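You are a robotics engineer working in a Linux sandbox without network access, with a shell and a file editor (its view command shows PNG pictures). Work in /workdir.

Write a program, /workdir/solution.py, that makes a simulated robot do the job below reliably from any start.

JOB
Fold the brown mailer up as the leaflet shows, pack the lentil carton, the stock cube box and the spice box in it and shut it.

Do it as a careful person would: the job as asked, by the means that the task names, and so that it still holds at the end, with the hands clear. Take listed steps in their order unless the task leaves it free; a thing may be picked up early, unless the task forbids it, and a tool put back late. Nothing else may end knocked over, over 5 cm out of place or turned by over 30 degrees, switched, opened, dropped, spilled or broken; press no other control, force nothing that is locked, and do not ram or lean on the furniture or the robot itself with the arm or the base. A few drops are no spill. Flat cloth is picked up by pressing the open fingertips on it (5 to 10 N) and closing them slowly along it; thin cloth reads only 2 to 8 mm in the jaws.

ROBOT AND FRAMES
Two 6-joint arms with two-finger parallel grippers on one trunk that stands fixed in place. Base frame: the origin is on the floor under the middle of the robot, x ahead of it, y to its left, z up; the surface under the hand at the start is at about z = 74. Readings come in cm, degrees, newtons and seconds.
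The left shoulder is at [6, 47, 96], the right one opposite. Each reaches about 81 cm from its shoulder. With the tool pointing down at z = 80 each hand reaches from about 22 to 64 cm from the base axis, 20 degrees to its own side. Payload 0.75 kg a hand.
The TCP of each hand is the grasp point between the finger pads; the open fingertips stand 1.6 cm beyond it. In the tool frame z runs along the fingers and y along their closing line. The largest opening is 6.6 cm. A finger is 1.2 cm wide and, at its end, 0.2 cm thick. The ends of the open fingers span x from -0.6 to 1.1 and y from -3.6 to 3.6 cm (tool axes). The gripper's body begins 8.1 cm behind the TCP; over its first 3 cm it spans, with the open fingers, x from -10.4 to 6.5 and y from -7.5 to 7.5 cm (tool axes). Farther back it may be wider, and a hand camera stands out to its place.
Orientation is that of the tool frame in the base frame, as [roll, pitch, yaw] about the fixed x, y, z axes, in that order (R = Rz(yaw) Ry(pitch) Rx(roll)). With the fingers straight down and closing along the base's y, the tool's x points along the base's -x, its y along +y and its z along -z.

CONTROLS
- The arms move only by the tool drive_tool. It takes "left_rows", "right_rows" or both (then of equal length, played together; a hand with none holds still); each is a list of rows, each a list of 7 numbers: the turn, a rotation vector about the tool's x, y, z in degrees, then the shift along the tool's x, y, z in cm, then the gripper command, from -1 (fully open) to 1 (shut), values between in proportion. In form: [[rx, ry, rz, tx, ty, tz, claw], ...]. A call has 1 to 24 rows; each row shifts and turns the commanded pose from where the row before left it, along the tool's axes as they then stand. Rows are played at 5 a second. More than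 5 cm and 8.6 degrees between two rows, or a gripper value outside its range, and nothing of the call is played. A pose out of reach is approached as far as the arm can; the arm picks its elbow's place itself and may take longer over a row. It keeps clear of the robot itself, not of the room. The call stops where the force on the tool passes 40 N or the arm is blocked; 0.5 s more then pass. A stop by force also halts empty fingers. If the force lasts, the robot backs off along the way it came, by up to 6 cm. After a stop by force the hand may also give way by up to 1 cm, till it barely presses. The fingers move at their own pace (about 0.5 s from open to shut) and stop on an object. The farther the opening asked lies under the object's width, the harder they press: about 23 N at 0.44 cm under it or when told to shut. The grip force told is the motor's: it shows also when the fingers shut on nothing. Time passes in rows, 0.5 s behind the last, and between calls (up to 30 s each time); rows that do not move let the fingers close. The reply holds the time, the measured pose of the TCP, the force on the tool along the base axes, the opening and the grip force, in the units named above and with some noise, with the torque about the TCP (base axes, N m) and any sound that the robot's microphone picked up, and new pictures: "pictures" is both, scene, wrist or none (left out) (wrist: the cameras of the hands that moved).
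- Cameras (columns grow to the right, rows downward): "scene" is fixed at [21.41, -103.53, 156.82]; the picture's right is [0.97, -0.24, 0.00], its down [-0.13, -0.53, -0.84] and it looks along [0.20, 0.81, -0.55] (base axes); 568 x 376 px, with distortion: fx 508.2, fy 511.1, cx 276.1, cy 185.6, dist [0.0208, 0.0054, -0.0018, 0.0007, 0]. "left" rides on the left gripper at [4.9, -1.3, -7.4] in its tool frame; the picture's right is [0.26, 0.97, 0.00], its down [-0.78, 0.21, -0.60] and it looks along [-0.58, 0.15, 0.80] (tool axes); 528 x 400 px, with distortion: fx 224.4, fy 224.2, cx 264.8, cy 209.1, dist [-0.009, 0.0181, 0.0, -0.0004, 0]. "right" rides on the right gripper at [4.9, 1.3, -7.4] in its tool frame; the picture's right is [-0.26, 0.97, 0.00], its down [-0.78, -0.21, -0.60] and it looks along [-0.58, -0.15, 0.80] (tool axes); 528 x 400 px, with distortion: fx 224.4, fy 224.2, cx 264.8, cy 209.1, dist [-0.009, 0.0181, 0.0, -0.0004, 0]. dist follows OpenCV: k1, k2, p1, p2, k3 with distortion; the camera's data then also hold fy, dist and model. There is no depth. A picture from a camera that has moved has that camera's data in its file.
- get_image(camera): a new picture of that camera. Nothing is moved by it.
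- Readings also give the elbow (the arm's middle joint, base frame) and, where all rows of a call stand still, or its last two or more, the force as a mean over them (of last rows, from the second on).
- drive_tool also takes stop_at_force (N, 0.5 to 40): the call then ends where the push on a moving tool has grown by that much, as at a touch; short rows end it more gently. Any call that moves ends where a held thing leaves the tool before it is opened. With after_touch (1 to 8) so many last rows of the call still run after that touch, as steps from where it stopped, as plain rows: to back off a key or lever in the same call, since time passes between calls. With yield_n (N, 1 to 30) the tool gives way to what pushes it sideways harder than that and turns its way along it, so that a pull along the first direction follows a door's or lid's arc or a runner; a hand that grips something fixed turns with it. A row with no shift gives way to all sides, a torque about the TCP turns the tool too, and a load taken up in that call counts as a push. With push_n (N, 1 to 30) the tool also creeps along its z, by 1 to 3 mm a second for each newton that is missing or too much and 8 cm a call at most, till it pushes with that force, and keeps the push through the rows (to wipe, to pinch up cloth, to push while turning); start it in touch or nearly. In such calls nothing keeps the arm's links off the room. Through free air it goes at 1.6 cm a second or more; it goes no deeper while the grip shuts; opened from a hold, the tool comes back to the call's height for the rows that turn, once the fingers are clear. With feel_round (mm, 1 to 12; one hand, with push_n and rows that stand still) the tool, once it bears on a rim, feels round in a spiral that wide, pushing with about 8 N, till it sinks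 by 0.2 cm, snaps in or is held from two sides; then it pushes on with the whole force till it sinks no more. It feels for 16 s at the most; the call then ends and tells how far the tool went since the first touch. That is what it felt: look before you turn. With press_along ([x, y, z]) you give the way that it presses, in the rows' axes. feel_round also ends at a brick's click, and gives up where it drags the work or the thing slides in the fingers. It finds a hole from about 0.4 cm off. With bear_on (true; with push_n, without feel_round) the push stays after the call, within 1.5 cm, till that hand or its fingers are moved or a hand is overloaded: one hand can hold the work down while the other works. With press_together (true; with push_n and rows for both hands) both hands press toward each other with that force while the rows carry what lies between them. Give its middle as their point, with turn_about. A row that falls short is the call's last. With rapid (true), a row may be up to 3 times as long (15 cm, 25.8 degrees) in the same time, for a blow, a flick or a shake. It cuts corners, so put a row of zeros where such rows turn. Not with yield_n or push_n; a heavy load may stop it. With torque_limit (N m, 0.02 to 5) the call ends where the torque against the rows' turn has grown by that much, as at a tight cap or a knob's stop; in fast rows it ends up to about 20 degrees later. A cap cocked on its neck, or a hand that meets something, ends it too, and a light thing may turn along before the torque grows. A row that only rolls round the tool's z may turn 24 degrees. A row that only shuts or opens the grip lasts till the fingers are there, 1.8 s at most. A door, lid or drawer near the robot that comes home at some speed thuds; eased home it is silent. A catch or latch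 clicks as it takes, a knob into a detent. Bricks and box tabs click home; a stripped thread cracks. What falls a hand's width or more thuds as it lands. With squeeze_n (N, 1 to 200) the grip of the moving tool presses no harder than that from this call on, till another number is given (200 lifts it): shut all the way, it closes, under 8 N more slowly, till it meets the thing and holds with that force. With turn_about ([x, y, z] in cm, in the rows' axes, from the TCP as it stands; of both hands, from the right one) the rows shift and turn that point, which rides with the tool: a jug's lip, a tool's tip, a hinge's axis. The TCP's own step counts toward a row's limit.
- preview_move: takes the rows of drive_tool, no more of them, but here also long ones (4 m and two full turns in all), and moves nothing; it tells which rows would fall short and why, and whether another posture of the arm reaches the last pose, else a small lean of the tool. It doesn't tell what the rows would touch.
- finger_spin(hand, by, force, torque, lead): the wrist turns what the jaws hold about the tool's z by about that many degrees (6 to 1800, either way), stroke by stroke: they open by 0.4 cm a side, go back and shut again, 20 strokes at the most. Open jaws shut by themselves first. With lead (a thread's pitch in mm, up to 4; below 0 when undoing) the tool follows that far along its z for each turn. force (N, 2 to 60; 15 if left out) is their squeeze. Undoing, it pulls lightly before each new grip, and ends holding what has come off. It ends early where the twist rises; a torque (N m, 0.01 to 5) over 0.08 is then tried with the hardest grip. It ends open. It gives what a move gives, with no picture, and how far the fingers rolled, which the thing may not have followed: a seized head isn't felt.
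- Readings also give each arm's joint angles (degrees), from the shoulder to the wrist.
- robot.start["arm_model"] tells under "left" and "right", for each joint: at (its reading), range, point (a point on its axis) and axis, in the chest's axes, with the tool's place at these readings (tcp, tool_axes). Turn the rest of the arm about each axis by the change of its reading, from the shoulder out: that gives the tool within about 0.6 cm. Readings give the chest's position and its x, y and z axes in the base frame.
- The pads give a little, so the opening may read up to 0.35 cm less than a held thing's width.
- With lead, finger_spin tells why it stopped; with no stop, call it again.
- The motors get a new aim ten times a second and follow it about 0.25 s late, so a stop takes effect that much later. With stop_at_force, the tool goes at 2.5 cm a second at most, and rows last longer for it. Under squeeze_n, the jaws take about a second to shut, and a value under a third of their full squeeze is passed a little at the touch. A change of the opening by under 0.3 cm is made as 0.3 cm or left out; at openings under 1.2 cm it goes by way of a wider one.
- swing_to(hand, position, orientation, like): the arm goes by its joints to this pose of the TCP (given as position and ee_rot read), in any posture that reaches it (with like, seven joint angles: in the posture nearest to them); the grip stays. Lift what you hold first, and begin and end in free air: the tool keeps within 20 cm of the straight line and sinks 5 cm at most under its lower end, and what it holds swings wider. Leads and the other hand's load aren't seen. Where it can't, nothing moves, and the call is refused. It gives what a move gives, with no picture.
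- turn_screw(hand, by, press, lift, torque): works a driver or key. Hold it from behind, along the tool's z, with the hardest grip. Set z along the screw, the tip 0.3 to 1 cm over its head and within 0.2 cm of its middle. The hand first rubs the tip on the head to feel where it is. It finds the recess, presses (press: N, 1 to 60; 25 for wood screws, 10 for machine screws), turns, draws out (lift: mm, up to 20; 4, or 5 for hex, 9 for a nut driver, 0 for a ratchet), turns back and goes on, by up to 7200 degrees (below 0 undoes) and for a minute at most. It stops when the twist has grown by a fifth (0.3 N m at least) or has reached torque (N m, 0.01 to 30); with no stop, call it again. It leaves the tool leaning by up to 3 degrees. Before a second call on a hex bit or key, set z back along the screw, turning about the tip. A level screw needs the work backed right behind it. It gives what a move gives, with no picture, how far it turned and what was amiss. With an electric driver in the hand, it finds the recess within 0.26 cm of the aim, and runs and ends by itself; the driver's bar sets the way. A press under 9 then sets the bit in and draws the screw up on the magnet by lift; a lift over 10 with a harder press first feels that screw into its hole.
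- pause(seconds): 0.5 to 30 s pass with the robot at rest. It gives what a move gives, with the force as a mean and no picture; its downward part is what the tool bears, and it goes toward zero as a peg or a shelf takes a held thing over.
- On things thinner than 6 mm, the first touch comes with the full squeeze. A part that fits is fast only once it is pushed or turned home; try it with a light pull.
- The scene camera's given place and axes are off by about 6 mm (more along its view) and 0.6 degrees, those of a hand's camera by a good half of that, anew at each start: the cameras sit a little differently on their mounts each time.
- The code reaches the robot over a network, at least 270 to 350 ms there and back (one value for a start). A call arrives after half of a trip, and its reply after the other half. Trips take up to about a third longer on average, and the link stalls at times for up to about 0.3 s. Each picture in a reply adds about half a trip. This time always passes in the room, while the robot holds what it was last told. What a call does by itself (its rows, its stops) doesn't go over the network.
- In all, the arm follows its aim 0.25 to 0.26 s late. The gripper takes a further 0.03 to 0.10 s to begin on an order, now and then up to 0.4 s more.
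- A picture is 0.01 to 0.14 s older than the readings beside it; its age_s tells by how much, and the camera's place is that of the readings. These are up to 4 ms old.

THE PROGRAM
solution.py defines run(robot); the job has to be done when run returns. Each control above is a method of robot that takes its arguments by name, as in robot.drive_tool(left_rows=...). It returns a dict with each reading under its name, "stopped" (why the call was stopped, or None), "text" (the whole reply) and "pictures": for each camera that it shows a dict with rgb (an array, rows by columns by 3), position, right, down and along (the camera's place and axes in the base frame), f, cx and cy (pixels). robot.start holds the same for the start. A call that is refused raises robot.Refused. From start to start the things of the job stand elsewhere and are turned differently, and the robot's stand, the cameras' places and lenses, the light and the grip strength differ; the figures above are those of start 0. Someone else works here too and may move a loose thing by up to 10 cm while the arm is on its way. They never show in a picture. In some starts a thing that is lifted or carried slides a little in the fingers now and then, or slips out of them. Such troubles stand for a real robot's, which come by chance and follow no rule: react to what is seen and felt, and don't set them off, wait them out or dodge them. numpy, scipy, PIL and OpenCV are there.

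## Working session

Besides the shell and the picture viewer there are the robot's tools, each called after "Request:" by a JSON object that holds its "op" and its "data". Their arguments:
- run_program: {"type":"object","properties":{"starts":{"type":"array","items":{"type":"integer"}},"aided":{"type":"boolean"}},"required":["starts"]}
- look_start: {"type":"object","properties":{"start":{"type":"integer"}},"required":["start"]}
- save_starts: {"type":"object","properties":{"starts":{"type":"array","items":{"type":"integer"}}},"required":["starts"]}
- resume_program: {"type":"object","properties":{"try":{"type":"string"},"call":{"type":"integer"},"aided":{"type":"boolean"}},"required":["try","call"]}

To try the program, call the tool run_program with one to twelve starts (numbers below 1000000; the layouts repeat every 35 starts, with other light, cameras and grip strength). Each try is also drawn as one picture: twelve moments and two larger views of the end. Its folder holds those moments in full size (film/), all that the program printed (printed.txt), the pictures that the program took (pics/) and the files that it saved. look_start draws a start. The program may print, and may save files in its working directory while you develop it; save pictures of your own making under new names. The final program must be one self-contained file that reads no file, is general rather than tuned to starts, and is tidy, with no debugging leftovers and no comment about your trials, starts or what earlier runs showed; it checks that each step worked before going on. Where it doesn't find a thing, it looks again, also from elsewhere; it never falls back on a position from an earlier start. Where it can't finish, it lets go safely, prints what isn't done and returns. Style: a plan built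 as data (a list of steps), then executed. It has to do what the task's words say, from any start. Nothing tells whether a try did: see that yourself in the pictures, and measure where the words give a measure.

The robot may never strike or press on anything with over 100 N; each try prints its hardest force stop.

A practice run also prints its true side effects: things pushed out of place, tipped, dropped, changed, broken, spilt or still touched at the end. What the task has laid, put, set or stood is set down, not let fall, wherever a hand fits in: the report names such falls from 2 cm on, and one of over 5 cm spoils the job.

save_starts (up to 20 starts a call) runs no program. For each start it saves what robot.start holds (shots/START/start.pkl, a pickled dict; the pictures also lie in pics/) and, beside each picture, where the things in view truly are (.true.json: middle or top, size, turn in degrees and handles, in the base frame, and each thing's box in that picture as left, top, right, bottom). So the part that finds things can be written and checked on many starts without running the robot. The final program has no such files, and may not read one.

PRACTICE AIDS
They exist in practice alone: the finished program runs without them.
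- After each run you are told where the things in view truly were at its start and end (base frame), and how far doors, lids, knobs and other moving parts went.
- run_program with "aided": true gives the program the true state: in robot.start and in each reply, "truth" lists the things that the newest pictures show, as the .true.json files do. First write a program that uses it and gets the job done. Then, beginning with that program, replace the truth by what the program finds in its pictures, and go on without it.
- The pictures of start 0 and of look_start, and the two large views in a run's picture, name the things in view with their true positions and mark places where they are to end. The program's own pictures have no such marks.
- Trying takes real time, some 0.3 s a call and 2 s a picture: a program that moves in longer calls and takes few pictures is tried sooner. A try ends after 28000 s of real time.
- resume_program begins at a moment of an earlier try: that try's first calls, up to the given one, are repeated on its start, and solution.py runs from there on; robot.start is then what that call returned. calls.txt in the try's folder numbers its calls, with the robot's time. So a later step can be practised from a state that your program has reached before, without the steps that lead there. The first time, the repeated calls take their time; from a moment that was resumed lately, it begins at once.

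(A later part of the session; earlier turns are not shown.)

```bash
cd /workdir && ls && wc -l src/* && cat src/j_fold.py
```

```text
T0.npy
T1.npy
build.sh
dry.py
exp.py
fing.py
last.sh
lay.py
lib0.py
lib_exp.py
mont.py
mv0.py
old
outline.py
outline2.py
ov.py
pics
rgb1.npy
runs
s1.py
shots
solution.py
src
start0
sub.py
sum.py
t1.py
t10.py
t11.py
t12.py
t13.py
t14.py
t15.py
t16.py
t17.py
t18.py
t19.py
t2.py
t20.py
t21.py
t3.py
t4.py
t5.py
t6.py
t7.py
t8.py
t9.py
v
view.py
  138 src/a_geom.py
  100 src/b_model.py
  180 src/c_cam.py
  136 src/d_arm.py
  128 src/dev.py
  224 src/e_cell.py
  123 src/f_find.py
  125 src/g_track.py
  282 src/i_goods.py
  361 src/j_fold.py
  137 src/k_plan.py
 1934 total


# ---------------------------------------------------------------- folding
#
# Folded card springs back by about two fifths, so each crease is bent well past the angle it is to keep.

def on_panel(name, point, **angles):
    """Where a point of the right half of the flat blank is, with the creases bent so."""
    return panel_frames({key.replace("_", " "): angle for key, angle in angles.items()})[name].out(point)


def let_set(cell, seconds):
    """Keeps a crease bent for a while, so that it takes its set."""
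    cell.take(cell.robot.pause(seconds=seconds))


def press_floor(hand, spot, axes, opening, force):
    """Holds the mailer down with the fingertips on its floor."""
    hand.go(hand.at((spot[0], -12, 10), axes, opening), hand.at((*spot, 8), axes), hand.at((*spot, 1.1), axes),
            settle=0.15)
    hand.go(hand.at((*spot, 0.45), axes, pace=0.3), hand.at((*spot, 0.45), axes, push=-force * Z))


def lift_off(hand, *then):
    hand.go(hand.here(), hand.here(1.5 * Z), *then)


def leave_floor(hand):
    lift_off(hand, hand.here(8 * Z), hand.here((0, -14, 12)))


def over_rim(hand, height, lean=37, **more):
    """A goal for the shut fingers with their lowest corner over the middle of the hand's own side wall."""
    return hand.at((-3, -9.6 + 0.5 * cosd(lean), RIM + 0.5 * sind(lean) + height), (90, lean, 0), 0, **more)


def press_rim(hand, force, lean=37):
    """The way onto the rim of the side wall, ending with that push."""
    return [over_rim(hand, 2.7, lean), over_rim(hand, 1, lean), over_rim(hand, -0.1, lean, pace=0.3),
            over_rim(hand, -0.1, lean, push=-force * Z)]


def leave_rim(hand):
    return [hand.here(), hand.here(1.5 * Z, pace=0.5), hand.here((-2, -10, 7))]


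def drag_blank(cell, place, spot, lean, opening):
    """Slides the blank there under the fingertips of both hands."""
    start, target = cell.box, on_table(*place)

    def path(*heights, frame=start, **more):
        return lambda hand: [hand.at((*spot, z), (90, lean, 0), opening, frame=frame, **more) for z in heights]

    def drag(hand):
        first, last = (path(0.45, frame=frame, pace=0.6, push=-6 * Z)(hand)[0] for frame in (start, target))
        way = last.tip.p - first.tip.p
        return [first, last._replace(push=last.push + 2 * way / max(0.8, np.linalg.norm(way)))]
    both(cell, path(7, 4, 1), settle=0.15)
    both(cell, path(0.45, pace=0.3))
    both(cell, drag)
    cell.box = target
    both(cell, path(0.45, 4, 11, frame=target))


def lift_edge(cell, name, x, y, rock):
    """Presses the card with one fingertip, hooks its edge with the other and rocks back, to bend the edge up."""
    hand, span = cell.hands[name], 6.2

    def outer(inward, z, lean, **more):
        return hand.at((x, y + inward, z), (90, lean, 90), span, finger=-Y, **more)

    def inner(inward, z, lean, opening=span, **more):
        return hand.at((x, y + inward + span, z), (90, lean, 90), span, finger=Y, **more)._replace(opening=opening)

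    hand.swing(outer(-0.9, 12, 2))
    hand.go(outer(-0.9, 6, 2), outer(-0.9, 1, 1), inner(-0.9, 0.9, 0), settle=0.15)
    hand.go(inner(-0.9, 0.3, 0, pace=0.3), inner(-0.9, 0.3, 0, push=-9 * Z))
    card = hand.fingertip(Y)[2]
    hand.go(inner(-0.9, card + 0.2, 0, pace=0.3), outer(-0.9, card - 0.1, 5, pace=0.3),
            outer(-0.9, card - 0.3, 5, push=-9 * Z))
    table = hand.fingertip(-Y)[2]
    tilt = np.clip(np.degrees((card - table) / span) + 0.4, 0.5, 5)
    z, press = card + 0.08, 2 * Y - 24 * Z
    hand.go(outer(-0.9, table + 0.05, tilt + 1.5, push=-Z))
    for inward in (0.2, 0.45, 0.7, 0.95):
        hand.go(outer(inward, table + 0.05, tilt + 1.5, pace=0.25, push=-Z))
        if hand.fingertip(-Y)[1] > y - 0.12:
            break
    hand.go(inner(inward, z, tilt, pace=0.2, push=-Z), inner(inward, z, tilt, push=-24 * Z),
            inner(0.2, z, tilt, push=press))
    hand.go(inner(0.2, z, tilt, 0, push=press), squeeze_n=7.5)
    if hand.arm.width > span - 0.7:
        hand.go(inner(0.2, z, -4, 0, pace=2, push=press), inner(0.2, z + 0.1, -rock, 0, pace=2, push=press - 3 * Z))
    opening = min(WIDEST, hand.arm.width + 0.6)
    hand.go(hand.here(opening=opening), hand.here(0.5 * Z, opening, 0.5), squeeze_n=200)
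    hand.go(hand.here((0, -0.6, 1.5), WIDEST, 0.5), inner(-0.5, 7, 0, WIDEST), inner(-0.5, 12, 0, WIDEST))


def raise_wall(cell, name, wall, skew, hold):
    """Takes a wall by its lifted ear and swings it over, while the other hand holds the floor down."""
    hand, s, top = cell.hands[name], 1 if wall == "back" else -1, 158
    ear = f"right {wall} ear"

    def grip(angle):
        slant = np.interp(angle, (10, 60), (skew, 28))
        bend = np.interp(angle, (0, 10, 85, 100, 160), (50, 50, 0, -3, -42))
        held = Frame((s * 8.9, -10.4, CARD / 2), tool_axes((-s * sind(slant), cosd(slant), 0), (-s, 0, 0)))
        return panel_frames({wall: angle, ear: bend})[ear] @ held

    def swung(angle, peak=0, opening=0, pace=1.2):
        bending = max(0, angle - max(0, 0.55 * (max(angle, peak) - 12))) / 7.2
        inward = np.interp(angle, (0, 20, 70, 90, 120, 160), (0, 4, 6, 10, 12, 4))
        push = bending * vec(-s * sind(angle), 0, cosd(angle)) - inward * vec(s * cosd(angle), 0, sind(angle))
        return hand.at(grip(angle).p, grip(angle).R, opening, pace, push)

    def under(y, z, opening=4, pace=2.5):
        return hand.at((s * 8.9, y, z), grip(0).R, opening, pace, finger=-Z)

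    press_floor(hand.other, *hold, 22)
    hand.go(hand.at((0, -26, 16), (60, 0, 0)))
    hand.swing(hand.at((s * 6, -21, 14), grip(0).R), wrist=-1)
    hand.go(under(-16.6, 6), under(-16.6, 1.5), under(-16, 0.8, pace=0.4), settle=0.15)
    hand.go(under(-11, 0.8, pace=0.7), under(-10.8, 0.9, 3, 0.1), under(-10.6, 0.9, 2, 0.1), under(-10.4, 0.9, 1, 0.1),
            swung(0, opening=1, pace=0.3), settle=0.2)
    hand.go(swung(0), squeeze_n=200)
    if hand.arm.width < 0.08:
        raise Failed(f"the {wall} ear is not between the fingers")
    hand.go(*map(swung, np.linspace(9, 98, 10)), carrying=True)
    lift_off(hand.other, hand.other.at((-2 - s, -7, 7), (80, 25, 0)), hand.other.at((-4, -24, 11), (90, 15, 0)))
    hand.go(*map(swung, np.linspace(104, top, 10)), carrying=True)
    let_set(cell, 15)
    hand.go(*[swung(angle, top, pace=1.5) for angle in np.linspace(top, 85, 8)[1:]], swung(85)._replace(push=0 * Z))
    hand.go(hand.here(opening=3))
    hand.go(hand.here(back=9), hand.here((0, -4, 4), back=9))


def fold_ears(cell, name):
    """Sweeps this side's ears in with the shut fingers."""
    hand, top = cell.hands[name], 166
    press_floor(hand.other, (-1.5, -4), (90, 20, 0), 3.6, 14)
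    for wall, s, headings in (("back", 1, (100, 88, 72, 64)), ("front", -1, (85, 90, 102, 114))):
        ear, first = f"right {wall} ear", cell.angles.get(f"{name} {wall} ear", 0)

        def behind(angle, gap=0.3, out=4.0, pace=2.5):
            spot = panel_frames({wall: cell.angles[wall], ear: angle})[ear].out((s * 8.5, -9.5 - out, -gap))
            axes = (np.interp(angle, (0, 90, 140, 170), headings), np.interp(angle, (0, 90), (42, 54)), 0)
            return hand.at(spot, axes, 0, pace)
        if first < 55:
            start = behind(first - 5, 1.6, 7) if first < 40 else behind(first, 3)
            hand.go(hand.at((0, -21, 12), (90, 45, 0), 0), start._replace(tip=Frame(6 * Z) @ start.tip), start,
                    behind(first - 5, 1.3), *[behind(angle, pace=1) for angle in np.linspace(first - 5, top, 9)])
            let_set(cell, 3)
            hand.go(*[behind(angle, pace=1.5) for angle in np.linspace(top, 60, 5)],
                    behind(55, 1.5), hand.at((s * 3, -17, 9), (90, 45, 0)))
    hand.go(hand.at((0, -21, 12), (90, 45, 0)))
    leave_floor(hand.other)


def square_walls(cell):
    """Pushes the front and back walls upright, where the ears' friction on the floor keeps them."""
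    hand = cell.hands["left"]
    press_floor(hand.other, (-1.8, -4.5), (90, 18, -90), 0, 16)
    axes = (75, 45, 0)
    hand.go(hand.at((-9, -16, 12), axes, 0), hand.at((-10, -8, 8), axes), hand.at((-9, -7.5, 4.5), axes),
            hand.at((-5.9, -7.5, 4.5), axes, pace=0.5), hand.at((-8, -7.5, 4.5), axes, pace=0.3),
            hand.at((-9, -16, 10), axes))
    axes = (100, 50, 0)
    hand.go(hand.at((12, -19, 11), axes), hand.at((12, -11.5, 11), axes), hand.at((5.6, -11.5, 11), axes, pace=0.5),
            hand.at((9.5, -11.5, 11), axes, pace=0.3), hand.at((10, -19, 11), axes), hand.at((-1, -22, 13), (90, 45, 0)))
    leave_floor(hand.other)


def roll_side(cell, name):
    """Lifts the side, rolls it over the ears and presses its tabs into the floor."""
    hand, holder, x = cell.hands[name], cell.hands[name].other, -3.3
    rim_stands = cell.angles.get(holder.name + " outer", 0) > 80

    def scoop(y, z, pace=2.5):
        return hand.at((0, y, z), (90, 55, 90), 5, pace, finger=-Z)

    def raised(outer, inner):
        return scoop(*on_panel("right inner", (0, -19.92, -0.1), right_outer=outer, right_top=inner,
                               right_inner=inner)[1:], pace=1)

    def lead(y, z, opening, pace=2.5, lean=55, push=(0, 0, 0)):
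        axes = rot_y(-np.interp(lean, (28, 48), (13, 0))) @ posture(90, lean, 90)
        return hand.at((x, y, z), axes, opening, pace, push, finger=Y)

    def astride(y, z, lean=0):
        return lead(y, z, (y + 10) / cosd(lean), 1, lean)

    if rim_stands:
        holder.go(*press_rim(holder, 22))
    else:
        press_floor(holder, (-1.8, -4.5), (90, 18, -90), 0, 16)
    hand.swing(hand.at((-1, -22, 14), (90, 45, 90)))
    if cell.angles.get(name + " outer", 0) < 38:
        hand.go(scoop(-23.5, 7), scoop(-23.5, 1.8), scoop(-23, 0.75, 0.4), settle=0.15)
        hand.go(scoop(-20, 0.75, 0.6), raised(10, 12), raised(22, 12), raised(40, 12), raised(64, 16), raised(40, 11),
                scoop(-22, 5.5), scoop(-23, 7))
        hand.go(lead(-23, 6.5, 0), lead(-19, 6, 0), lead(-14.5, 7, 0, 1), lead(-11.5, 7.6, 0, 0.8),
                lead(-10.6, 7.8, 1.5, 0.8))
        hand.go(lead(-9.4, 7.9, 2.5, 0.5), lead(-8.4, 7.7, 3, 0.5))
    else:
        hand.go(lead(-17, 7.9, 5.5), lead(-13, 7.9, 5.5, 1), lead(-9.5, 8.6, 5, 0.6), lead(-7.2, 8.2, 5, 0.4))
    hand.go(lead(-7.3, 6.8, 3.9, 0.4, 46), lead(-7.3, 5.4, 3.9, 0.3, 46, -8 * Z))
    let_set(cell, 5)
    if rim_stands and holder.fingertip(Y)[2] < RIM - 0.6:
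        raise Failed("the box has slid from under the holding hand")
    if hand.fingertip(Y)[2] > 5.9:
        raise Failed(f"the {name} side does not fold in")
    hand.go(*[astride(*spot) for spot in ((-7.3, 5.1, 46), (-7, 4.8, 40), (-6.5, 4.4, 30), (-6, 3.9, 20),
                                          (-5.7, 3.3, 10), (-5.6, 2.7))])
    let_set(cell, 3)
    clicks = cell.clicks
    hand.go(*[astride(*spot) for spot in ((-5.8, 2.1), (-6.1, 1.5), (-6.5, 1.1), (-6.9, 1), (-7.3, 1), (-7.7, 1.2),
                                          (-8.1, 1.4), (-8.5, 1.7))])
    for _ in range(3):
        hand.go(lead(-8.5, 2, 1.9, 0.3, 0))
        hand.go(hand.here(opening=0), squeeze_n=12)
        hand.go(hand.here(-0.7 * Z, 0, 0.15, -15 * Z))
        hand.go(hand.here())
        hand.go(hand.here(opening=1.5), squeeze_n=200)
        if cell.clicks >= clicks + 2:
            break
    hand.go(hand.here(opening=2.5), hand.here(7.5 * Z, pace=1.5))
    hand.go(hand.at((-3.5, -16, 11), (90, 35, 90)), hand.at((-3.5, -18, 13), (90, 35, 0)))
    if rim_stands:
        holder.go(*leave_rim(holder))
    else:
        leave_floor(holder)


def seat_sides(cell):
    both(cell, lambda hand: press_rim(hand, 15))
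    both(cell, leave_rim)


def slide_box(cell, place):
    """Slides the open box there with the fingertips on its rims, or on the side that still lies flat."""
    def contact(hand, height, pace=2.5, push=0):
        if cell.angles.get(hand.name + " outer", 0) > 80:
            return over_rim(hand, height - 0.2, pace=pace, push=-push * Z)
        return hand.at((-3, -13, 0.4 + height), (90, 30, 0), 0, pace, -push * Z)
    if near(cell.box, on_table(*place), 1, 2.5):
        return
    both(cell, lambda hand: [contact(hand, 4), contact(hand, 1.2)], settle=0.2)
    both(cell, lambda hand: [contact(hand, 0, 0.3), contact(hand, 0, push=4)])
    cell.box = on_table(*place)
    both(cell, lambda hand: [contact(hand, 0, 0.8, 4)])
    both(cell, leave_rim)


FLAP_REST = 60


def bend_flap(cell):
    """Takes the tuck flap by its faces and creases it toward the inside."""
    hand, top = cell.hands["right"], 116
    held = Frame((26.18, -4.6, CARD / 2), tool_axes((-cosd(63), sind(63), 0), (sind(63), cosd(63), 0)))

    def bent(lid, flap, opening=0, back=0, **more):
        pose = panel_frames({"back": 90, "lid": lid, "flap": flap})["flap"] @ held @ Frame(-back * Z)
        return hand.at(pose.p, pose.R, opening, **more)

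    lid, flap = cell.angles["back"] + cell.angles.get("lid", 0) - 90, cell.angles.get("flap", 0)
    hand.other.go(*press_rim(hand.other, 12))
    hand.swing(bent(lid, flap, back=8))
    hand.go(bent(lid, flap, 5, back=8), bent(lid, flap, 5))
    hand.go(bent(lid, flap))
    if hand.arm.width < 0.08:
        raise Failed("the flap is not between the fingers")
    hand.go(*[bent(min(angle / 3, 3), angle, pace=1.5, push=1.2 * X) for angle in np.linspace(flap, top, 9)[1:]])
    let_set(cell, 2)
    if hand.arm.width < 0.08:
        raise Failed("the flap has slid out of the fingers")
    cell.angles["flap"] = cell.locked["flap"] = FLAP_REST
    cell.felt.add("flap")
    hand.go(*[bent(2, angle, pace=1.5) for angle in np.linspace(top, 62, 5)[1:]])
    hand.go(bent(2, 62, 3))
    hand.go(bent(2, 62, 3, back=6), hand.here((-3, -8, 0), back=6))
    hand.other.go(*leave_rim(hand.other))


def fold_wing(cell, name):
    """Sweeps a wing of the lid in, while the other hand holds the box down by the goods in it."""
    hand, holder, top = cell.hands[name], cell.hands[name].other, 165
    lid = cell.angles["back"] + cell.angles["lid"] - 90

    def behind(angle, gap=0.3, out=3.4, load=1.0, pace=2.5):
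        force = load * np.interp(angle, (60, 120), (17, 12)) / out
        wing = panel_frames({"back": 90, "lid": lid + 1.83 * force * cosd(angle), "right wing": angle})["right wing"]
        axes = (np.interp(angle, (0, 90, 140, 170), (105, 88, 72, 62)), 54, 0)
        return hand.at(wing.out((16.1, -8.72 - out, -gap)), axes, 0, pace, force * wing.R[:, 2])

    def on_goods(z, **more):
        return holder.at((-0.3, -0.7, z), (0, 19, 180), **more)

    way = [holder.at((-7, -14, 13), (30, 25, 180), 0), holder.at((-4, -2, 9), PACKING), on_goods(4)]
    holder.swing(way[0])
    holder.go(*way, on_goods(2.8), settle=0.15)
    holder.go(on_goods(2.25, pace=0.3), on_goods(2.25, push=-22 * Z))
    first = min(30, cell.angles.get(name + " wing", 0))
    hand.swing(hand.at((2, -22, 15), (100, 54, 0)))
    hand.go(hand.at((4, -21, 13), (100, 54, 0), 0), behind(0, 2.2, 7.4, 0), behind(0, 2, load=0),
            behind(first, load=0, pace=1), *[behind(angle, pace=0.6) for angle in np.linspace(first + 10, top, 10)])
    let_set(cell, 3)
    if hand.shortfall < 1.4:
        cell.felt.add(name + " wing")
    hand.go(*[behind(angle, load=max(0, (angle - 95) / (top - 95)), pace=1.5) for angle in np.linspace(top, 80, 5)],
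            behind(70, 1.5, load=0), hand.at((0, -18, 12), (90, 45, 0)), hand.at((-3, -22, 14), (90, 30, 0)))
    lift_off(holder, *reversed(way), holder.at((-8, -19, 15), (30, 25, 180)))


LID_Y, LID_LEAN = -1.0, 58


def tuck_flap(hand, lid):
    """Pinches the flap toward the lid and brings the lid down till the flap's edge is inside the front wall."""
    def pinch(lid, flap, on_flap=3.0, on_lid=3.0, gap=0.0, off=0.0, push=(0, 0), pace=2.5):
        frames = panel_frames({"back": 90, "lid": lid, "flap": flap})
        a = frames["flap"].out((23.18 + on_flap, LID_Y, -CARD / 2 - off))
        b = frames["lid"].out((23.18 - on_lid, LID_Y, -CARD / 2 - gap))
        axes = rot_y(-np.degrees(np.arctan2(b[2] - a[2], b[0] - a[0]))) @ posture(90, LID_LEAN, 180)
        return hand.at((a + b) / 2 + 0.5 * axes[:, 0], axes, min(WIDEST, np.linalg.norm(b - a)), pace,
                       frames["lid"].R @ (-push[0], 0, push[1]))

    def bend(flap, on_lid, gap):
        force = 0.072 * max(0, flap - FLAP_REST)
        return pinch(lid + force * (11.48 * cosd(flap) + 4.3) / 1.8, flap, 4.3, on_lid, gap,
                     push=(force * sind(flap), force * cosd(flap)), pace=0.7)

    start = pinch(lid, FLAP_REST, 4.3, 0, 1.2, 1)
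    hand.go(start._replace(tip=Frame(3 * Z) @ start.tip), start)
    hand.go(bend(FLAP_REST, 0.3, 1.2), bend(75, 1, 1.3), bend(88, 1.8, 1.3), bend(100, 2.4, 1), bend(114, 3, 0.4))
    hand.go(*[pinch(angle, 114, push=(3, 1.2), pace=1) for angle in (lid + 8, 20, 28) if angle > lid],
            *[pinch(angle, 114, push=(force, 1.5), pace=0.8)
              for angle, force in ((36, 2.5), (44, 2), (52, 1.5), (58, 1.5)) if angle > lid],
            *[pinch(angle, flap, push=(1.5, 1.8), pace=0.5) for angle, flap in ((63, 114), (68, 113), (72, 111))])


def shut_lid(cell):
    """Tucks the flap in, unless it is in already, and presses the lid home with one fingertip."""
    hand, lid = cell.hands["right"], cell.angles["back"] + cell.angles["lid"] - 90

    def on_lid(angle, opening=6, tilt=6, gap=0.15, pace=0.5, force=0):
        axes = rot_y(-tilt) @ posture(90, LID_LEAN, 180)
        spot = on_panel("lid", (20.18, LID_Y, -gap), back=90, lid=angle) + 0.5 * axes[:, 0]
        return hand.at(spot, axes, opening, pace, -force * Z, finger=X)

    cell.locked.pop("flap", None)
    hand.swing(hand.at((3, -12, 24), (90, LID_LEAN, 180)))
    if lid < 66:
        tuck_flap(hand, lid)
        let_set(cell, 3)
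        hand.go(on_lid(72, 4.2, 28, force=1), on_lid(72, 5.2, 18, force=1), on_lid(73, 6, 10, force=1))
    else:
        hand.go(on_lid(lid, gap=4, pace=2.5), on_lid(lid))
    hand.go(*[on_lid(angle, force=2) for angle in (80, 87) if angle > lid], on_lid(90, force=5))
    let_set(cell, 5)
    hand.go(on_lid(90, gap=1, pace=0.4), on_lid(90, gap=6, pace=2.5), hand.at((-3, -16, 17), (90, LID_LEAN, 180)))
```

```bash
cd /workdir && cat src/d_arm.py src/e_cell.py src/k_plan.py
```

```text
# ---------------------------------------------------------------- arms

JOINTS = [0, 1, 3, 4, 5, 6]
TIP = Frame([0.4, 0, 1.68])
WIDEST = 6.6
FRICTION = vec(0.15, 0, 0.38, 0.17, 0.21, 0.12)
FRICTION_PER_LEVER = vec(0, 0.0165, 0, 0, 0, 0)
SAG_PER_LEVER = vec(0, 0.022, 0.016, 0.047, 0.025, 0)
STIFFNESS = vec(110, 670, 575, 200, 95, 26)


def read_frame(reply, hand):
    roll, pitch, yaw = reply[hand + "_ee_rot"]
    return Frame(reply[hand + "_position"], rot_z(yaw) @ rot_y(pitch) @ rot_x(roll))


def roll_pitch_yaw(R):
    return np.degrees([np.arctan2(R[2, 1], R[2, 2]), -np.arcsin(R[2, 0]), np.arctan2(R[1, 0], R[0, 0])]).tolist()


class Arm:
    """The kinematics of one arm, and what has been learnt about how far its readings are off."""

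    def __init__(self, hand, start):
        model = start["arm_model"][hand]
        chest = Frame(start["chest position"], nearest_rotation(np.array(start["chest axes"]).T))
        self.hand = hand
        self.rest = np.array(model["at"])[JOINTS]
        self.limits = np.array(model["range"])[JOINTS]
        self.points = chest.out(np.array(model["point"])[JOINTS])
        self.axes = unit(np.array(model["axis"])[JOINTS] @ chest.R.T)
        self.rest_tool = chest @ Frame(model["tcp"], nearest_rotation(np.array(model["tool_axes"]).T))
        self.errors = np.zeros(12)
        self.joints = self.rest
        self.read(start)
        self.mount = self.nominal(self.joints).inverse() @ given_frame(start["pictures"][hand])
        self.command = read_frame(start, hand)
        self.aim = self.joints.copy()
        self.lag = np.zeros(6)
        self.push = np.zeros(3)
        self.opening = WIDEST

    def read(self, reply):
        guess = np.array(reply[self.hand + "_joint angles"])[JOINTS]
        exact, _ = self.solve(read_frame(reply, self.hand), guess)
        self.joints = exact if abs(exact - guess).max() < 1 else guess
        self.width = reply[self.hand + "_width"]
        self.force = np.array(reply[self.hand + "_wrist_force"])

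    def chain(self, joints):
        frame, points, axes = Frame(), [], []
        for point, axis, angle in zip(self.points, self.axes, joints - self.rest):
            points.append(frame.out(point))
            axes.append(frame.R @ axis)
            R = turn(axis * angle)
            frame = frame @ Frame(point - R @ point, R)
        return frame @ self.rest_tool, np.array(points), np.array(axes)

    def nominal(self, joints):
        return self.chain(joints)[0]

    def solve(self, tool, joints):
        """Joint angles near the given ones that put the tool there, and by how much they miss."""
        for _ in range(60):
            now, points, axes = self.chain(joints)
            miss = np.r_[tool.p - now.p, 20 * np.radians(rotvec(tool.R @ now.R.T))]
            if np.linalg.norm(miss) < 0.003:
                break
            J = np.r_[np.cross(axes, now.p - points).T, 20 * axes.T]
            step = np.degrees(np.linalg.solve(J.T @ J + 0.3 * np.eye(6), J.T @ miss))
            joints = np.clip(joints + step * min(1, 15 / abs(step).max()), *self.limits.T)
        return joints, np.linalg.norm(miss)

    def levers(self, joints):
        """The lever of the hand's weight about each joint."""
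        tool, points, axes = self.chain(joints)
        return (np.cross(tool.out([0, 0, -10]) - points, [0, 0, -1]) * axes).sum(axis=1)

    def friction(self, joints):
        """By how much each joint trails its command."""
        return FRICTION + FRICTION_PER_LEVER * abs(self.levers(joints))

    def lead(self, lag, joints, new):
        """How far the command has to be ahead of each joint after this step."""
        friction = self.friction(new)
        return np.clip(lag + 8 * (new - joints), -friction, friction)

    def slip(self, joints, errors):
        """True minus read joint angles: an offset for each, and a sag that grows with the lever of the hand."""
        sag = np.zeros(6)
        sag[[1, 2, 4]] = errors[6:9] * self.levers(joints)[[1, 2, 4]] / (50, 30, 10)
        return errors[:6] + sag

    def true_tool(self, joints, errors=None):
        errors = self.errors if errors is None else errors
        return self.nominal(joints + self.slip(joints, errors)) @ Frame(errors[9:12])

    def joints_for(self, tip, near):
        """The readings at which the fingertips truly stand there."""
        true, miss = self.solve(tip @ TIP.inverse() @ Frame(-self.errors[9:12]), near + self.slip(near, self.errors))
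        return true - self.slip(true - self.errors[:6], self.errors), miss

    def posture_for(self, tip, wrist=1):
        """Readings for that pose with the wrist bent the usual way (1) or the other way (-1), if there are any."""
        for roll in (0, -120, 120):
            joints, miss = self.joints_for(tip, vec(35, 30, 110, 30 if wrist > 0 else -90, 45 * wrist, roll))
            if miss < 0.1 and joints[4] * wrist > 0:
                return joints
        return None

    def margin(self, tip):
        """How many degrees that pose lies from the joints' limits and from a straight or twisted wrist."""
        joints = self.posture_for(tip)
        if joints is None:
            return -1
        return min(joints[4], 135 - abs(joints[3]), *(joints - self.limits[:, 0]), *(self.limits[:, 1] - joints))

    def command_for(self, joints, lag, push):
        """The pose to ask for, so that the soft joints come to these angles and the tips push with that force."""
        tool, points, axes = self.chain(joints)
        give = np.cross(axes, tool.out(TIP.p) - points) @ push / STIFFNESS
        return self.nominal(joints + lag - SAG_PER_LEVER * self.levers(joints) + give)

    def row_to(self, frame, opening):
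        """The row of drive_tool that takes the command there, or as far as one row may."""
        step = self.command.inverse() @ frame
        spin = rotvec(step.R)
        share = min(1, 8.5 / max(np.linalg.norm(spin), 1e-9), 4.9 / max(np.linalg.norm(step.p), 1e-9))
        self.command, self.opening = self.command.nudged(share * np.r_[step.p, spin]), opening
        return np.r_[share * spin, share * step.p, np.clip(1 - 2 * opening / WIDEST, -1, 1)].tolist()

    @property
    def tip(self):
        return self.true_tool(self.joints) @ TIP


# ---------------------------------------------------------------- moving and looking

class Stopped(Failed):
    """A move ended early."""


class Goal(NamedTuple):
    """Where the fingertips are to be, how far open, how fast they go there (cm a row) and their push (N)."""
    tip: Frame
    opening: float = None
    pace: float = 2.5
    push: np.ndarray = np.zeros(3)


class Cell:
    """The robot, with its estimates of its own errors and of where the mailer is."""

    def __init__(self, robot):
        self.robot = robot
        self.reply = robot.start
        self.arms = {hand: Arm(hand, robot.start) for hand in HANDS}
        self.hands = {hand: Hand(self, hand) for hand in HANDS}
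        self.scene = given_frame(robot.start["pictures"]["scene"])
        self.box = None
        self.angles = {}
        self.locked = {}
        self.felt = set()
        self.goods = {}
        self.inside = []
        self.views = []
        self.clicks = 0

    def take(self, reply):
        self.clicks += "".join(re.findall("heard: .*", reply.get("text", ""))).count("click")
        if "left_position" in reply:
            self.reply = reply
            for arm in self.arms.values():
                arm.read(reply)
        return reply

    def picture(self, camera, reply=None):
        data = (reply or self.take(self.robot.get_image(camera=camera)))["pictures"][camera]
        if camera == "scene":
            return Picture(data, self.scene)
        arm = self.arms[camera]
        return Picture(data, arm.true_tool(arm.joints) @ arm.mount, camera, arm.joints)

    def planned_tip(self, hand):
        arm = self.arms[hand]
        return arm.true_tool(arm.aim) @ TIP

    def sample_paths(self, paths):
        """One (tip, opening, push) a row for each hand.

        The hands pass their n-th goals together, and wait at sharp corners, which the trailing arm would cut.
        """
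        rows = {hand: [] for hand in paths}
        last = {hand: (self.planned_tip(hand), self.arms[hand].opening, self.arms[hand].push) for hand in paths}
        speeds = np.zeros((len(paths), 3))
        for index in range(max(map(len, paths.values()))):
            goals = {hand: path[min(index, len(path) - 1)] for hand, path in paths.items()}
            count = 1
            for hand, goal in goals.items():
                tip, _, push = last[hand]
                swing = np.linalg.norm(rotvec(tip.R.T @ goal.tip.R)) / min(7.0, 2 + 3 * goal.pace)
                travel = np.linalg.norm(goal.tip.p - tip.p) / goal.pace
                count = max(count, int(np.ceil(max(travel, swing, np.linalg.norm(goal.push - push) / 3) - 1e-6)))
            before, speeds = speeds, np.array([goal.tip.p - last[hand][0].p for hand, goal in goals.items()]) / count
            jolt = np.minimum(np.linalg.norm(speeds - before, axis=1), 1.4 * np.linalg.norm(before, axis=1)).max()
            for hand, goal in goals.items():
                tip, opening, push = last[hand]
                rows[hand] += [last[hand]] * int(jolt / 1.3)
                last[hand] = (goal.tip, opening if goal.opening is None else goal.opening, goal.push)
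                rows[hand] += [(tip.toward(goal.tip, share), last[hand][1], push + share * (goal.push - push))
                               for share in np.arange(1, count + 1) / count]
        return rows

    def play(self, commands, carrying=False, **options):
        """Sends the hands through these commanded (frame, opening) pairs.

        Card may slide out of the fingers on the way; the move then goes on from where it stopped.
        """
        while any(commands.values()):
            rows = {hand + "_rows": [self.arms[hand].row_to(*command) for command in frames[:24]]
                    for hand, frames in commands.items()}
            reply = self.take(self.robot.drive_tool(pictures="none", **rows, **options))
            played = 24
            if reply["stopped"] or "out of reach" in reply["text"]:
                slid = re.search(r"row (\d+).*held thing left", reply["stopped"] or "")
                if carrying or not slid:
                    self.forget_aims()
                    raise Stopped(reply["stopped"] or "a pose was out of reach")
                played, count = int(slid.group(1)) - 1, max(map(len, commands.values()))
                for hand, arm in self.arms.items():
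                    moved = hand in commands
                    commands.setdefault(hand, [(arm.command, arm.opening)] * count)
                    arm.command = arm.command_for(arm.joints, 0, np.zeros(3)) if moved else read_frame(reply, hand)
            commands = {hand: frames[played:] for hand, frames in commands.items()}

    def move(self, settle=0, **given):
        """Moves through a list of goals for each hand named, leading each joint by its friction."""
        paths = {hand: given.pop(hand) for hand in HANDS if hand in given}
        commands, ends = {}, {}
        for hand, rows in self.sample_paths(paths).items():
            arm, commands[hand] = self.arms[hand], []
            joints, lag = arm.aim, arm.lag
            for tip, opening, push in rows:
                new, miss = arm.joints_for(tip, joints)
                if miss > 0.5:
                    raise Failed(f"the {hand} hand cannot reach {np.round(tip.p, 1)}")
                joints, lag = new, arm.lead(lag, joints, new)
                commands[hand].append((arm.command_for(joints, lag, push), opening))
            ends[hand] = (joints, lag, push)
        for hand, end in ends.items():
            self.arms[hand].aim, self.arms[hand].lag, self.arms[hand].push = end
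        self.play(commands, **given)
        if settle:
            self.settle(paths, settle)

    def swing(self, hand, tip, wrist=1):
        """Goes there by the joints, which also tells exactly what pose the arm is commanded to."""
        arm = self.arms[hand]
        joints = arm.posture_for(tip, wrist)
        if joints is None:
            raise Failed(f"the {hand} hand cannot reach {np.round(tip.p, 1)}")
        lag = arm.lead(0, arm.joints, joints)
        command = arm.command_for(joints, lag, np.zeros(3))
        reply = self.take(self.robot.swing_to(hand=hand, position=command.p.tolist(),
                                              orientation=roll_pitch_yaw(command.R),
                                              like=np.insert(joints, 2, 0).tolist()))
        arm.command, arm.aim, arm.lag, arm.push = command, joints, lag, np.zeros(3)
        if reply["stopped"]:
            self.forget_aims()
            raise Stopped(reply["stopped"])

    def forget_aims(self):
        """After a stop both arms are told to stay where they are."""
        for hand, arm in self.arms.items():
            arm.command, arm.aim = read_frame(self.reply, hand), arm.joints
            arm.lag, arm.push = np.zeros(6), np.zeros(3)

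    def settle(self, hands, tolerance):
        """Pushes the joints that friction has left short of their aim."""
        for _ in range(5):
            commands = {}
            for hand in hands:
                arm = self.arms[hand]
                if self.hands[hand].shortfall > tolerance:
                    short, friction = arm.aim - arm.joints, arm.friction(arm.aim)
                    leading = np.sign(short) * arm.lag > 0.6 * friction
                    pushed = np.where(leading, arm.lag + short, 0.85 * np.sign(short) * friction)
                    arm.lag = np.clip(np.where(abs(short) > 0.04, pushed, arm.lag), -friction - 1, friction + 1)
                    commands[hand] = [(arm.command_for(arm.aim, arm.lag, arm.push), arm.opening)]
            if not commands:
                return
            self.play(commands)


def tool_axes(pointing, camera_side):
    """The tool's axes with the fingers pointing that way and the hand camera toward that side."""
    z = unit(pointing)
    y = unit(np.cross(z, camera_side))
    return np.array([np.cross(y, z), y, z]).T


def posture(heading, lean=0.0, roll=0.0):
    """Fingers leaning by `lean` toward `heading` with the camera behind them, then rolled about themselves."""
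    return rot_z(heading) @ rot_y(-lean) @ np.diag([-1.0, 1, -1]) @ rot_z(roll)


MIRROR = np.diag([1.0, -1, 1])


class Hand:
    """One hand at the mailer.  Poses are written for the right hand and mirrored for the left."""

    def __init__(self, cell, name):
        self.cell, self.name, self.arm = cell, name, cell.arms[name]
        self.mirror = np.eye(3) if name == "right" else MIRROR
        self.holds = None

    @property
    def other(self):
        return self.cell.hands["left" if self.name == "right" else "right"]

    def at(self, p, axes, opening=None, pace=2.5, push=(0, 0, 0), finger=None, frame=None):
        """A goal in the mailer's frame for the point between the tips, or for the tip that lies toward `finger`."""
        frame = frame or self.cell.box
        R = axes if np.ndim(axes) == 2 else posture(*axes)
        if finger is not None:
            p = p - np.sign(R[:, 1] @ finger) * R[:, 1] * opening / 2
        tip = Frame(self.mirror @ p, self.mirror @ R @ self.mirror)
        return Goal(frame @ tip, opening, pace, frame.R @ self.mirror @ push)

    def here(self, shift=(0, 0, 0), opening=None, pace=2.5, push=(0, 0, 0), back=0.0):
        """A goal next to the present aim: shifted in the mailer's axes, and drawn back along the fingers."""
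        tip, axes = self.cell.planned_tip(self.name), self.cell.box.R @ self.mirror
        return Goal(Frame(tip.p + axes @ shift - back * tip.R[:, 2], tip.R), opening, pace, axes @ push)

    def fingertip(self, finger):
        """Where in the mailer's frame the tip is that lies toward `finger`."""
        tip = self.cell.box.inverse() @ self.arm.tip
        side = np.sign(tip.R[:, 1] @ self.mirror @ finger)
        return self.mirror @ tip.out(side * Y * self.arm.width / 2)

    @property
    def is_over_box(self):
        return (abs(self.cell.box.into(self.arm.tip.p)) < (8, 13, 14)).all()

    @property
    def shortfall(self):
        return np.linalg.norm(self.arm.tip.p - self.cell.planned_tip(self.name).p)

    def go(self, *goals, **options):
        self.cell.move(**{self.name: goals}, **options)

    def swing(self, goal, wrist=1):
        self.cell.swing(self.name, goal.tip, wrist)


def both(cell, path, **options):
    """Moves both hands along the same path, mirrored."""
    cell.move(**{name: path(hand) for name, hand in cell.hands.items()}, **options)


# ---------------------------------------------------------------- the plan

class Step(NamedTuple):
    """What to do, and how to tell that it worked."""
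    words: str
    action: Callable
    arguments: tuple
    check: Callable
    tries: int = 3


def folded(**ranges):
    """A check that these creases stand at angles within (least, usual, most)."""
    ranges = {name.replace("_", " "): angles for name, angles in ranges.items()}

    def check(cell):
        look(cell, {name: usual for name, (_, usual, _) in ranges.items()})
        return all(least <= cell.angles[name] <= most for name, (least, _, most) in ranges.items())
    return check


def creased(name, **ranges):
    """A check for a crease that shows badly in pictures, so that the fingers must also have felt it give."""
    return lambda cell: folded(**ranges)(cell) and name in cell.felt


def placed(place, distance=1.3, angle=3):
    def check(cell):
        look(cell)
        return near(cell.box, on_table(*place), distance, angle)
    return check


def is_locked(cell):
    """Whether both sides stand; from then on the creases of the box's body are known to be square."""
    if not folded(left_outer=SQUARE, right_outer=SQUARE)(cell):
        return False
    cell.locked = {name: 90 for name in PANELS if name.endswith(("front", "back", "ear", "outer", "top", "inner"))}
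    cell.angles.update(cell.locked)
    return True


def goods_steps(words, action, check, goods):
    return [Step(words.format(good.name), action, (good,), lambda cell, good=good: check(cell, good), 4) for good in goods]


FIRST_PLACE, SECOND_PLACE, THIRD_PLACE, PACKING_PLACE = (33.8, 1.5, 14), (42.2, 3.8, 1), (41.5, 10.5, 0), (38.5, 1, 0)
LIFTED, STANDING, TURNED_IN, SQUARE = (10, 16, 40), (70, 83, 100), (55, 93, 120), (80, 90, 98)

PLAN = [
    Step("find the blank", survey, (), is_surveyed),
    *goods_steps("set the {} aside", set_aside, is_aside, GOODS),
    Step("slide the blank between the hands", drag_blank, (FIRST_PLACE, (3, -12), 20, WIDEST), placed(FIRST_PLACE), 7),
    Step("lift the right side's edge", lift_edge, ("right", 0, -21.97, 42), folded(right_inner=LIFTED), 5),
    Step("lift the right front ear", lift_edge, ("right", -8.6, -15.03, 40), folded(right_front_ear=LIFTED), 5),
    Step("lift the left side's edge", lift_edge, ("left", 0, -21.97, 42), folded(left_inner=LIFTED), 5),
    Step("lift the left back ear", lift_edge, ("left", 8.6, -15.03, 37), folded(left_back_ear=LIFTED), 5),
    Step("raise the back wall", raise_wall, ("left", "back", 28, ((-3, 0), (70, 35, 0), 5)),
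         folded(back=STANDING, lid=(-15, 0, 15), left_back_ear=(-40, 0, 40), right_back_ear=(-40, -10, 40))),
    Step("slide the blank outward", drag_blank, (SECOND_PLACE, (-2.5, -11.5), 7, 5), placed(SECOND_PLACE), 7),
    Step("raise the front wall", raise_wall, ("right", "front", 5, ((-1.2, -1), (82, 20, 0), 3.6)),
         folded(front=STANDING, left_front_ear=(-40, -5, 40), right_front_ear=(-40, 0, 40))),
    Step("fold the right ears in", fold_ears, ("right",), folded(right_front_ear=TURNED_IN, right_back_ear=TURNED_IN)),
    Step("fold the left ears in", fold_ears, ("left",), folded(left_front_ear=TURNED_IN, left_back_ear=TURNED_IN)),
    Step("push the walls upright", square_walls, (), folded(front=SQUARE, back=SQUARE)),
    Step("roll the left side in", roll_side, ("left",), folded(left_outer=SQUARE, left_top=(50, 88, 120), left_inner=(60, 92, 130))),
    Step("slide the box to the left", slide_box, (THIRD_PLACE,), placed(THIRD_PLACE, 1.5, 4), 4),
    Step("roll the right side in", roll_side, ("right",), folded(right_outer=SQUARE, right_top=(50, 88, 120), right_inner=(60, 92, 130))),
    Step("press the sides home", seat_sides, (), is_locked),
    Step("slide the box between the hands", slide_box, (PACKING_PLACE,), placed(PACKING_PLACE), 4),
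    *goods_steps("pack the {}", pack, is_packed, (LENTILS, STOCK)),
    Step("make room between them", make_gap, (), has_gap),
    *goods_steps("pack the {}", pack, is_packed, (SPICE,)),
    Step("make room for the wings", close_up, (), has_room_for_wings, 4),
    Step("crease the tuck flap", bend_flap, (), creased("flap", lid=(-15, 1, 20))),
    Step("fold the left wing in", fold_wing, ("left",), creased("left wing", left_wing=(78, 95, 115))),
    Step("fold the right wing in", fold_wing, ("right",), creased("right wing", right_wing=(78, 95, 115))),
    Step("set the box straight", slide_box, (PACKING_PLACE,), placed(PACKING_PLACE, 1.5, 4), 4),
    Step("shut the lid", shut_lid, (), folded(lid=(85, 90, 180), flap=(75, 90, 180))),
]


def lower_load(hand):
    """Brings a good that is still in the fingers down till it rests on something."""
    good, hand.holds = hand.holds, None
    if good and hand.arm.width > good.width - 1:
        hand.go(hand.here((0.65 - hand.fingertip(Y)[2]) * Z, pace=0.5), stop_at_force=10)


def back_off(cell):
    """Lets go of everything and draws both hands back into free air."""
    for hand in cell.hands.values():
        for move in (lambda: lower_load(hand),
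                     lambda: hand.go(hand.here(opening=min(WIDEST, hand.arm.width + 1.2)), squeeze_n=200),
                     lambda: hand.go(hand.here(0.5 * Z, pace=0.5), hand.here(0.5 * Z, back=7)),
                     lambda: hand.go(hand.here((0, -4, max(0, 13 - hand.fingertip(Y)[2]))))):
            with suppress(Failed, cell.robot.Refused):
                move()


def carry_out(cell, step, placing=None):
    """Does a step till its check passes; returns what was amiss if it never does.

    If the mailer has left its place meanwhile, the last step that placed it is done again first.
    """
    trouble, start = None, cell.box
    for _ in range(step.tries):
        if placing and not near(start, cell.box, 4, 25):
            carry_out(cell, placing)
        trouble = "it does not look right"
        try:
            step.action(cell, *step.arguments)
        except (Failed, cell.robot.Refused) as error:
            trouble = str(error)
            back_off(cell)
        try:
            if step.check(cell):
                return None
        except (Failed, cell.robot.Refused) as error:
            trouble = str(error)
            back_off(cell)
    return trouble


def run(robot):
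    cell, placing = Cell(robot), None
    for number, step in enumerate(PLAN):
        places = step.action in (drag_blank, slide_box)
        trouble = carry_out(cell, step, None if places else placing)
        if trouble:
            print(f"Could not {step.words}: {trouble}.")
            print("Not done: " + "; ".join(left.words for left in PLAN[number:]) + ".")
            return
        placing = step if places else placing
    print("The mailer is folded, packed and shut.")
```

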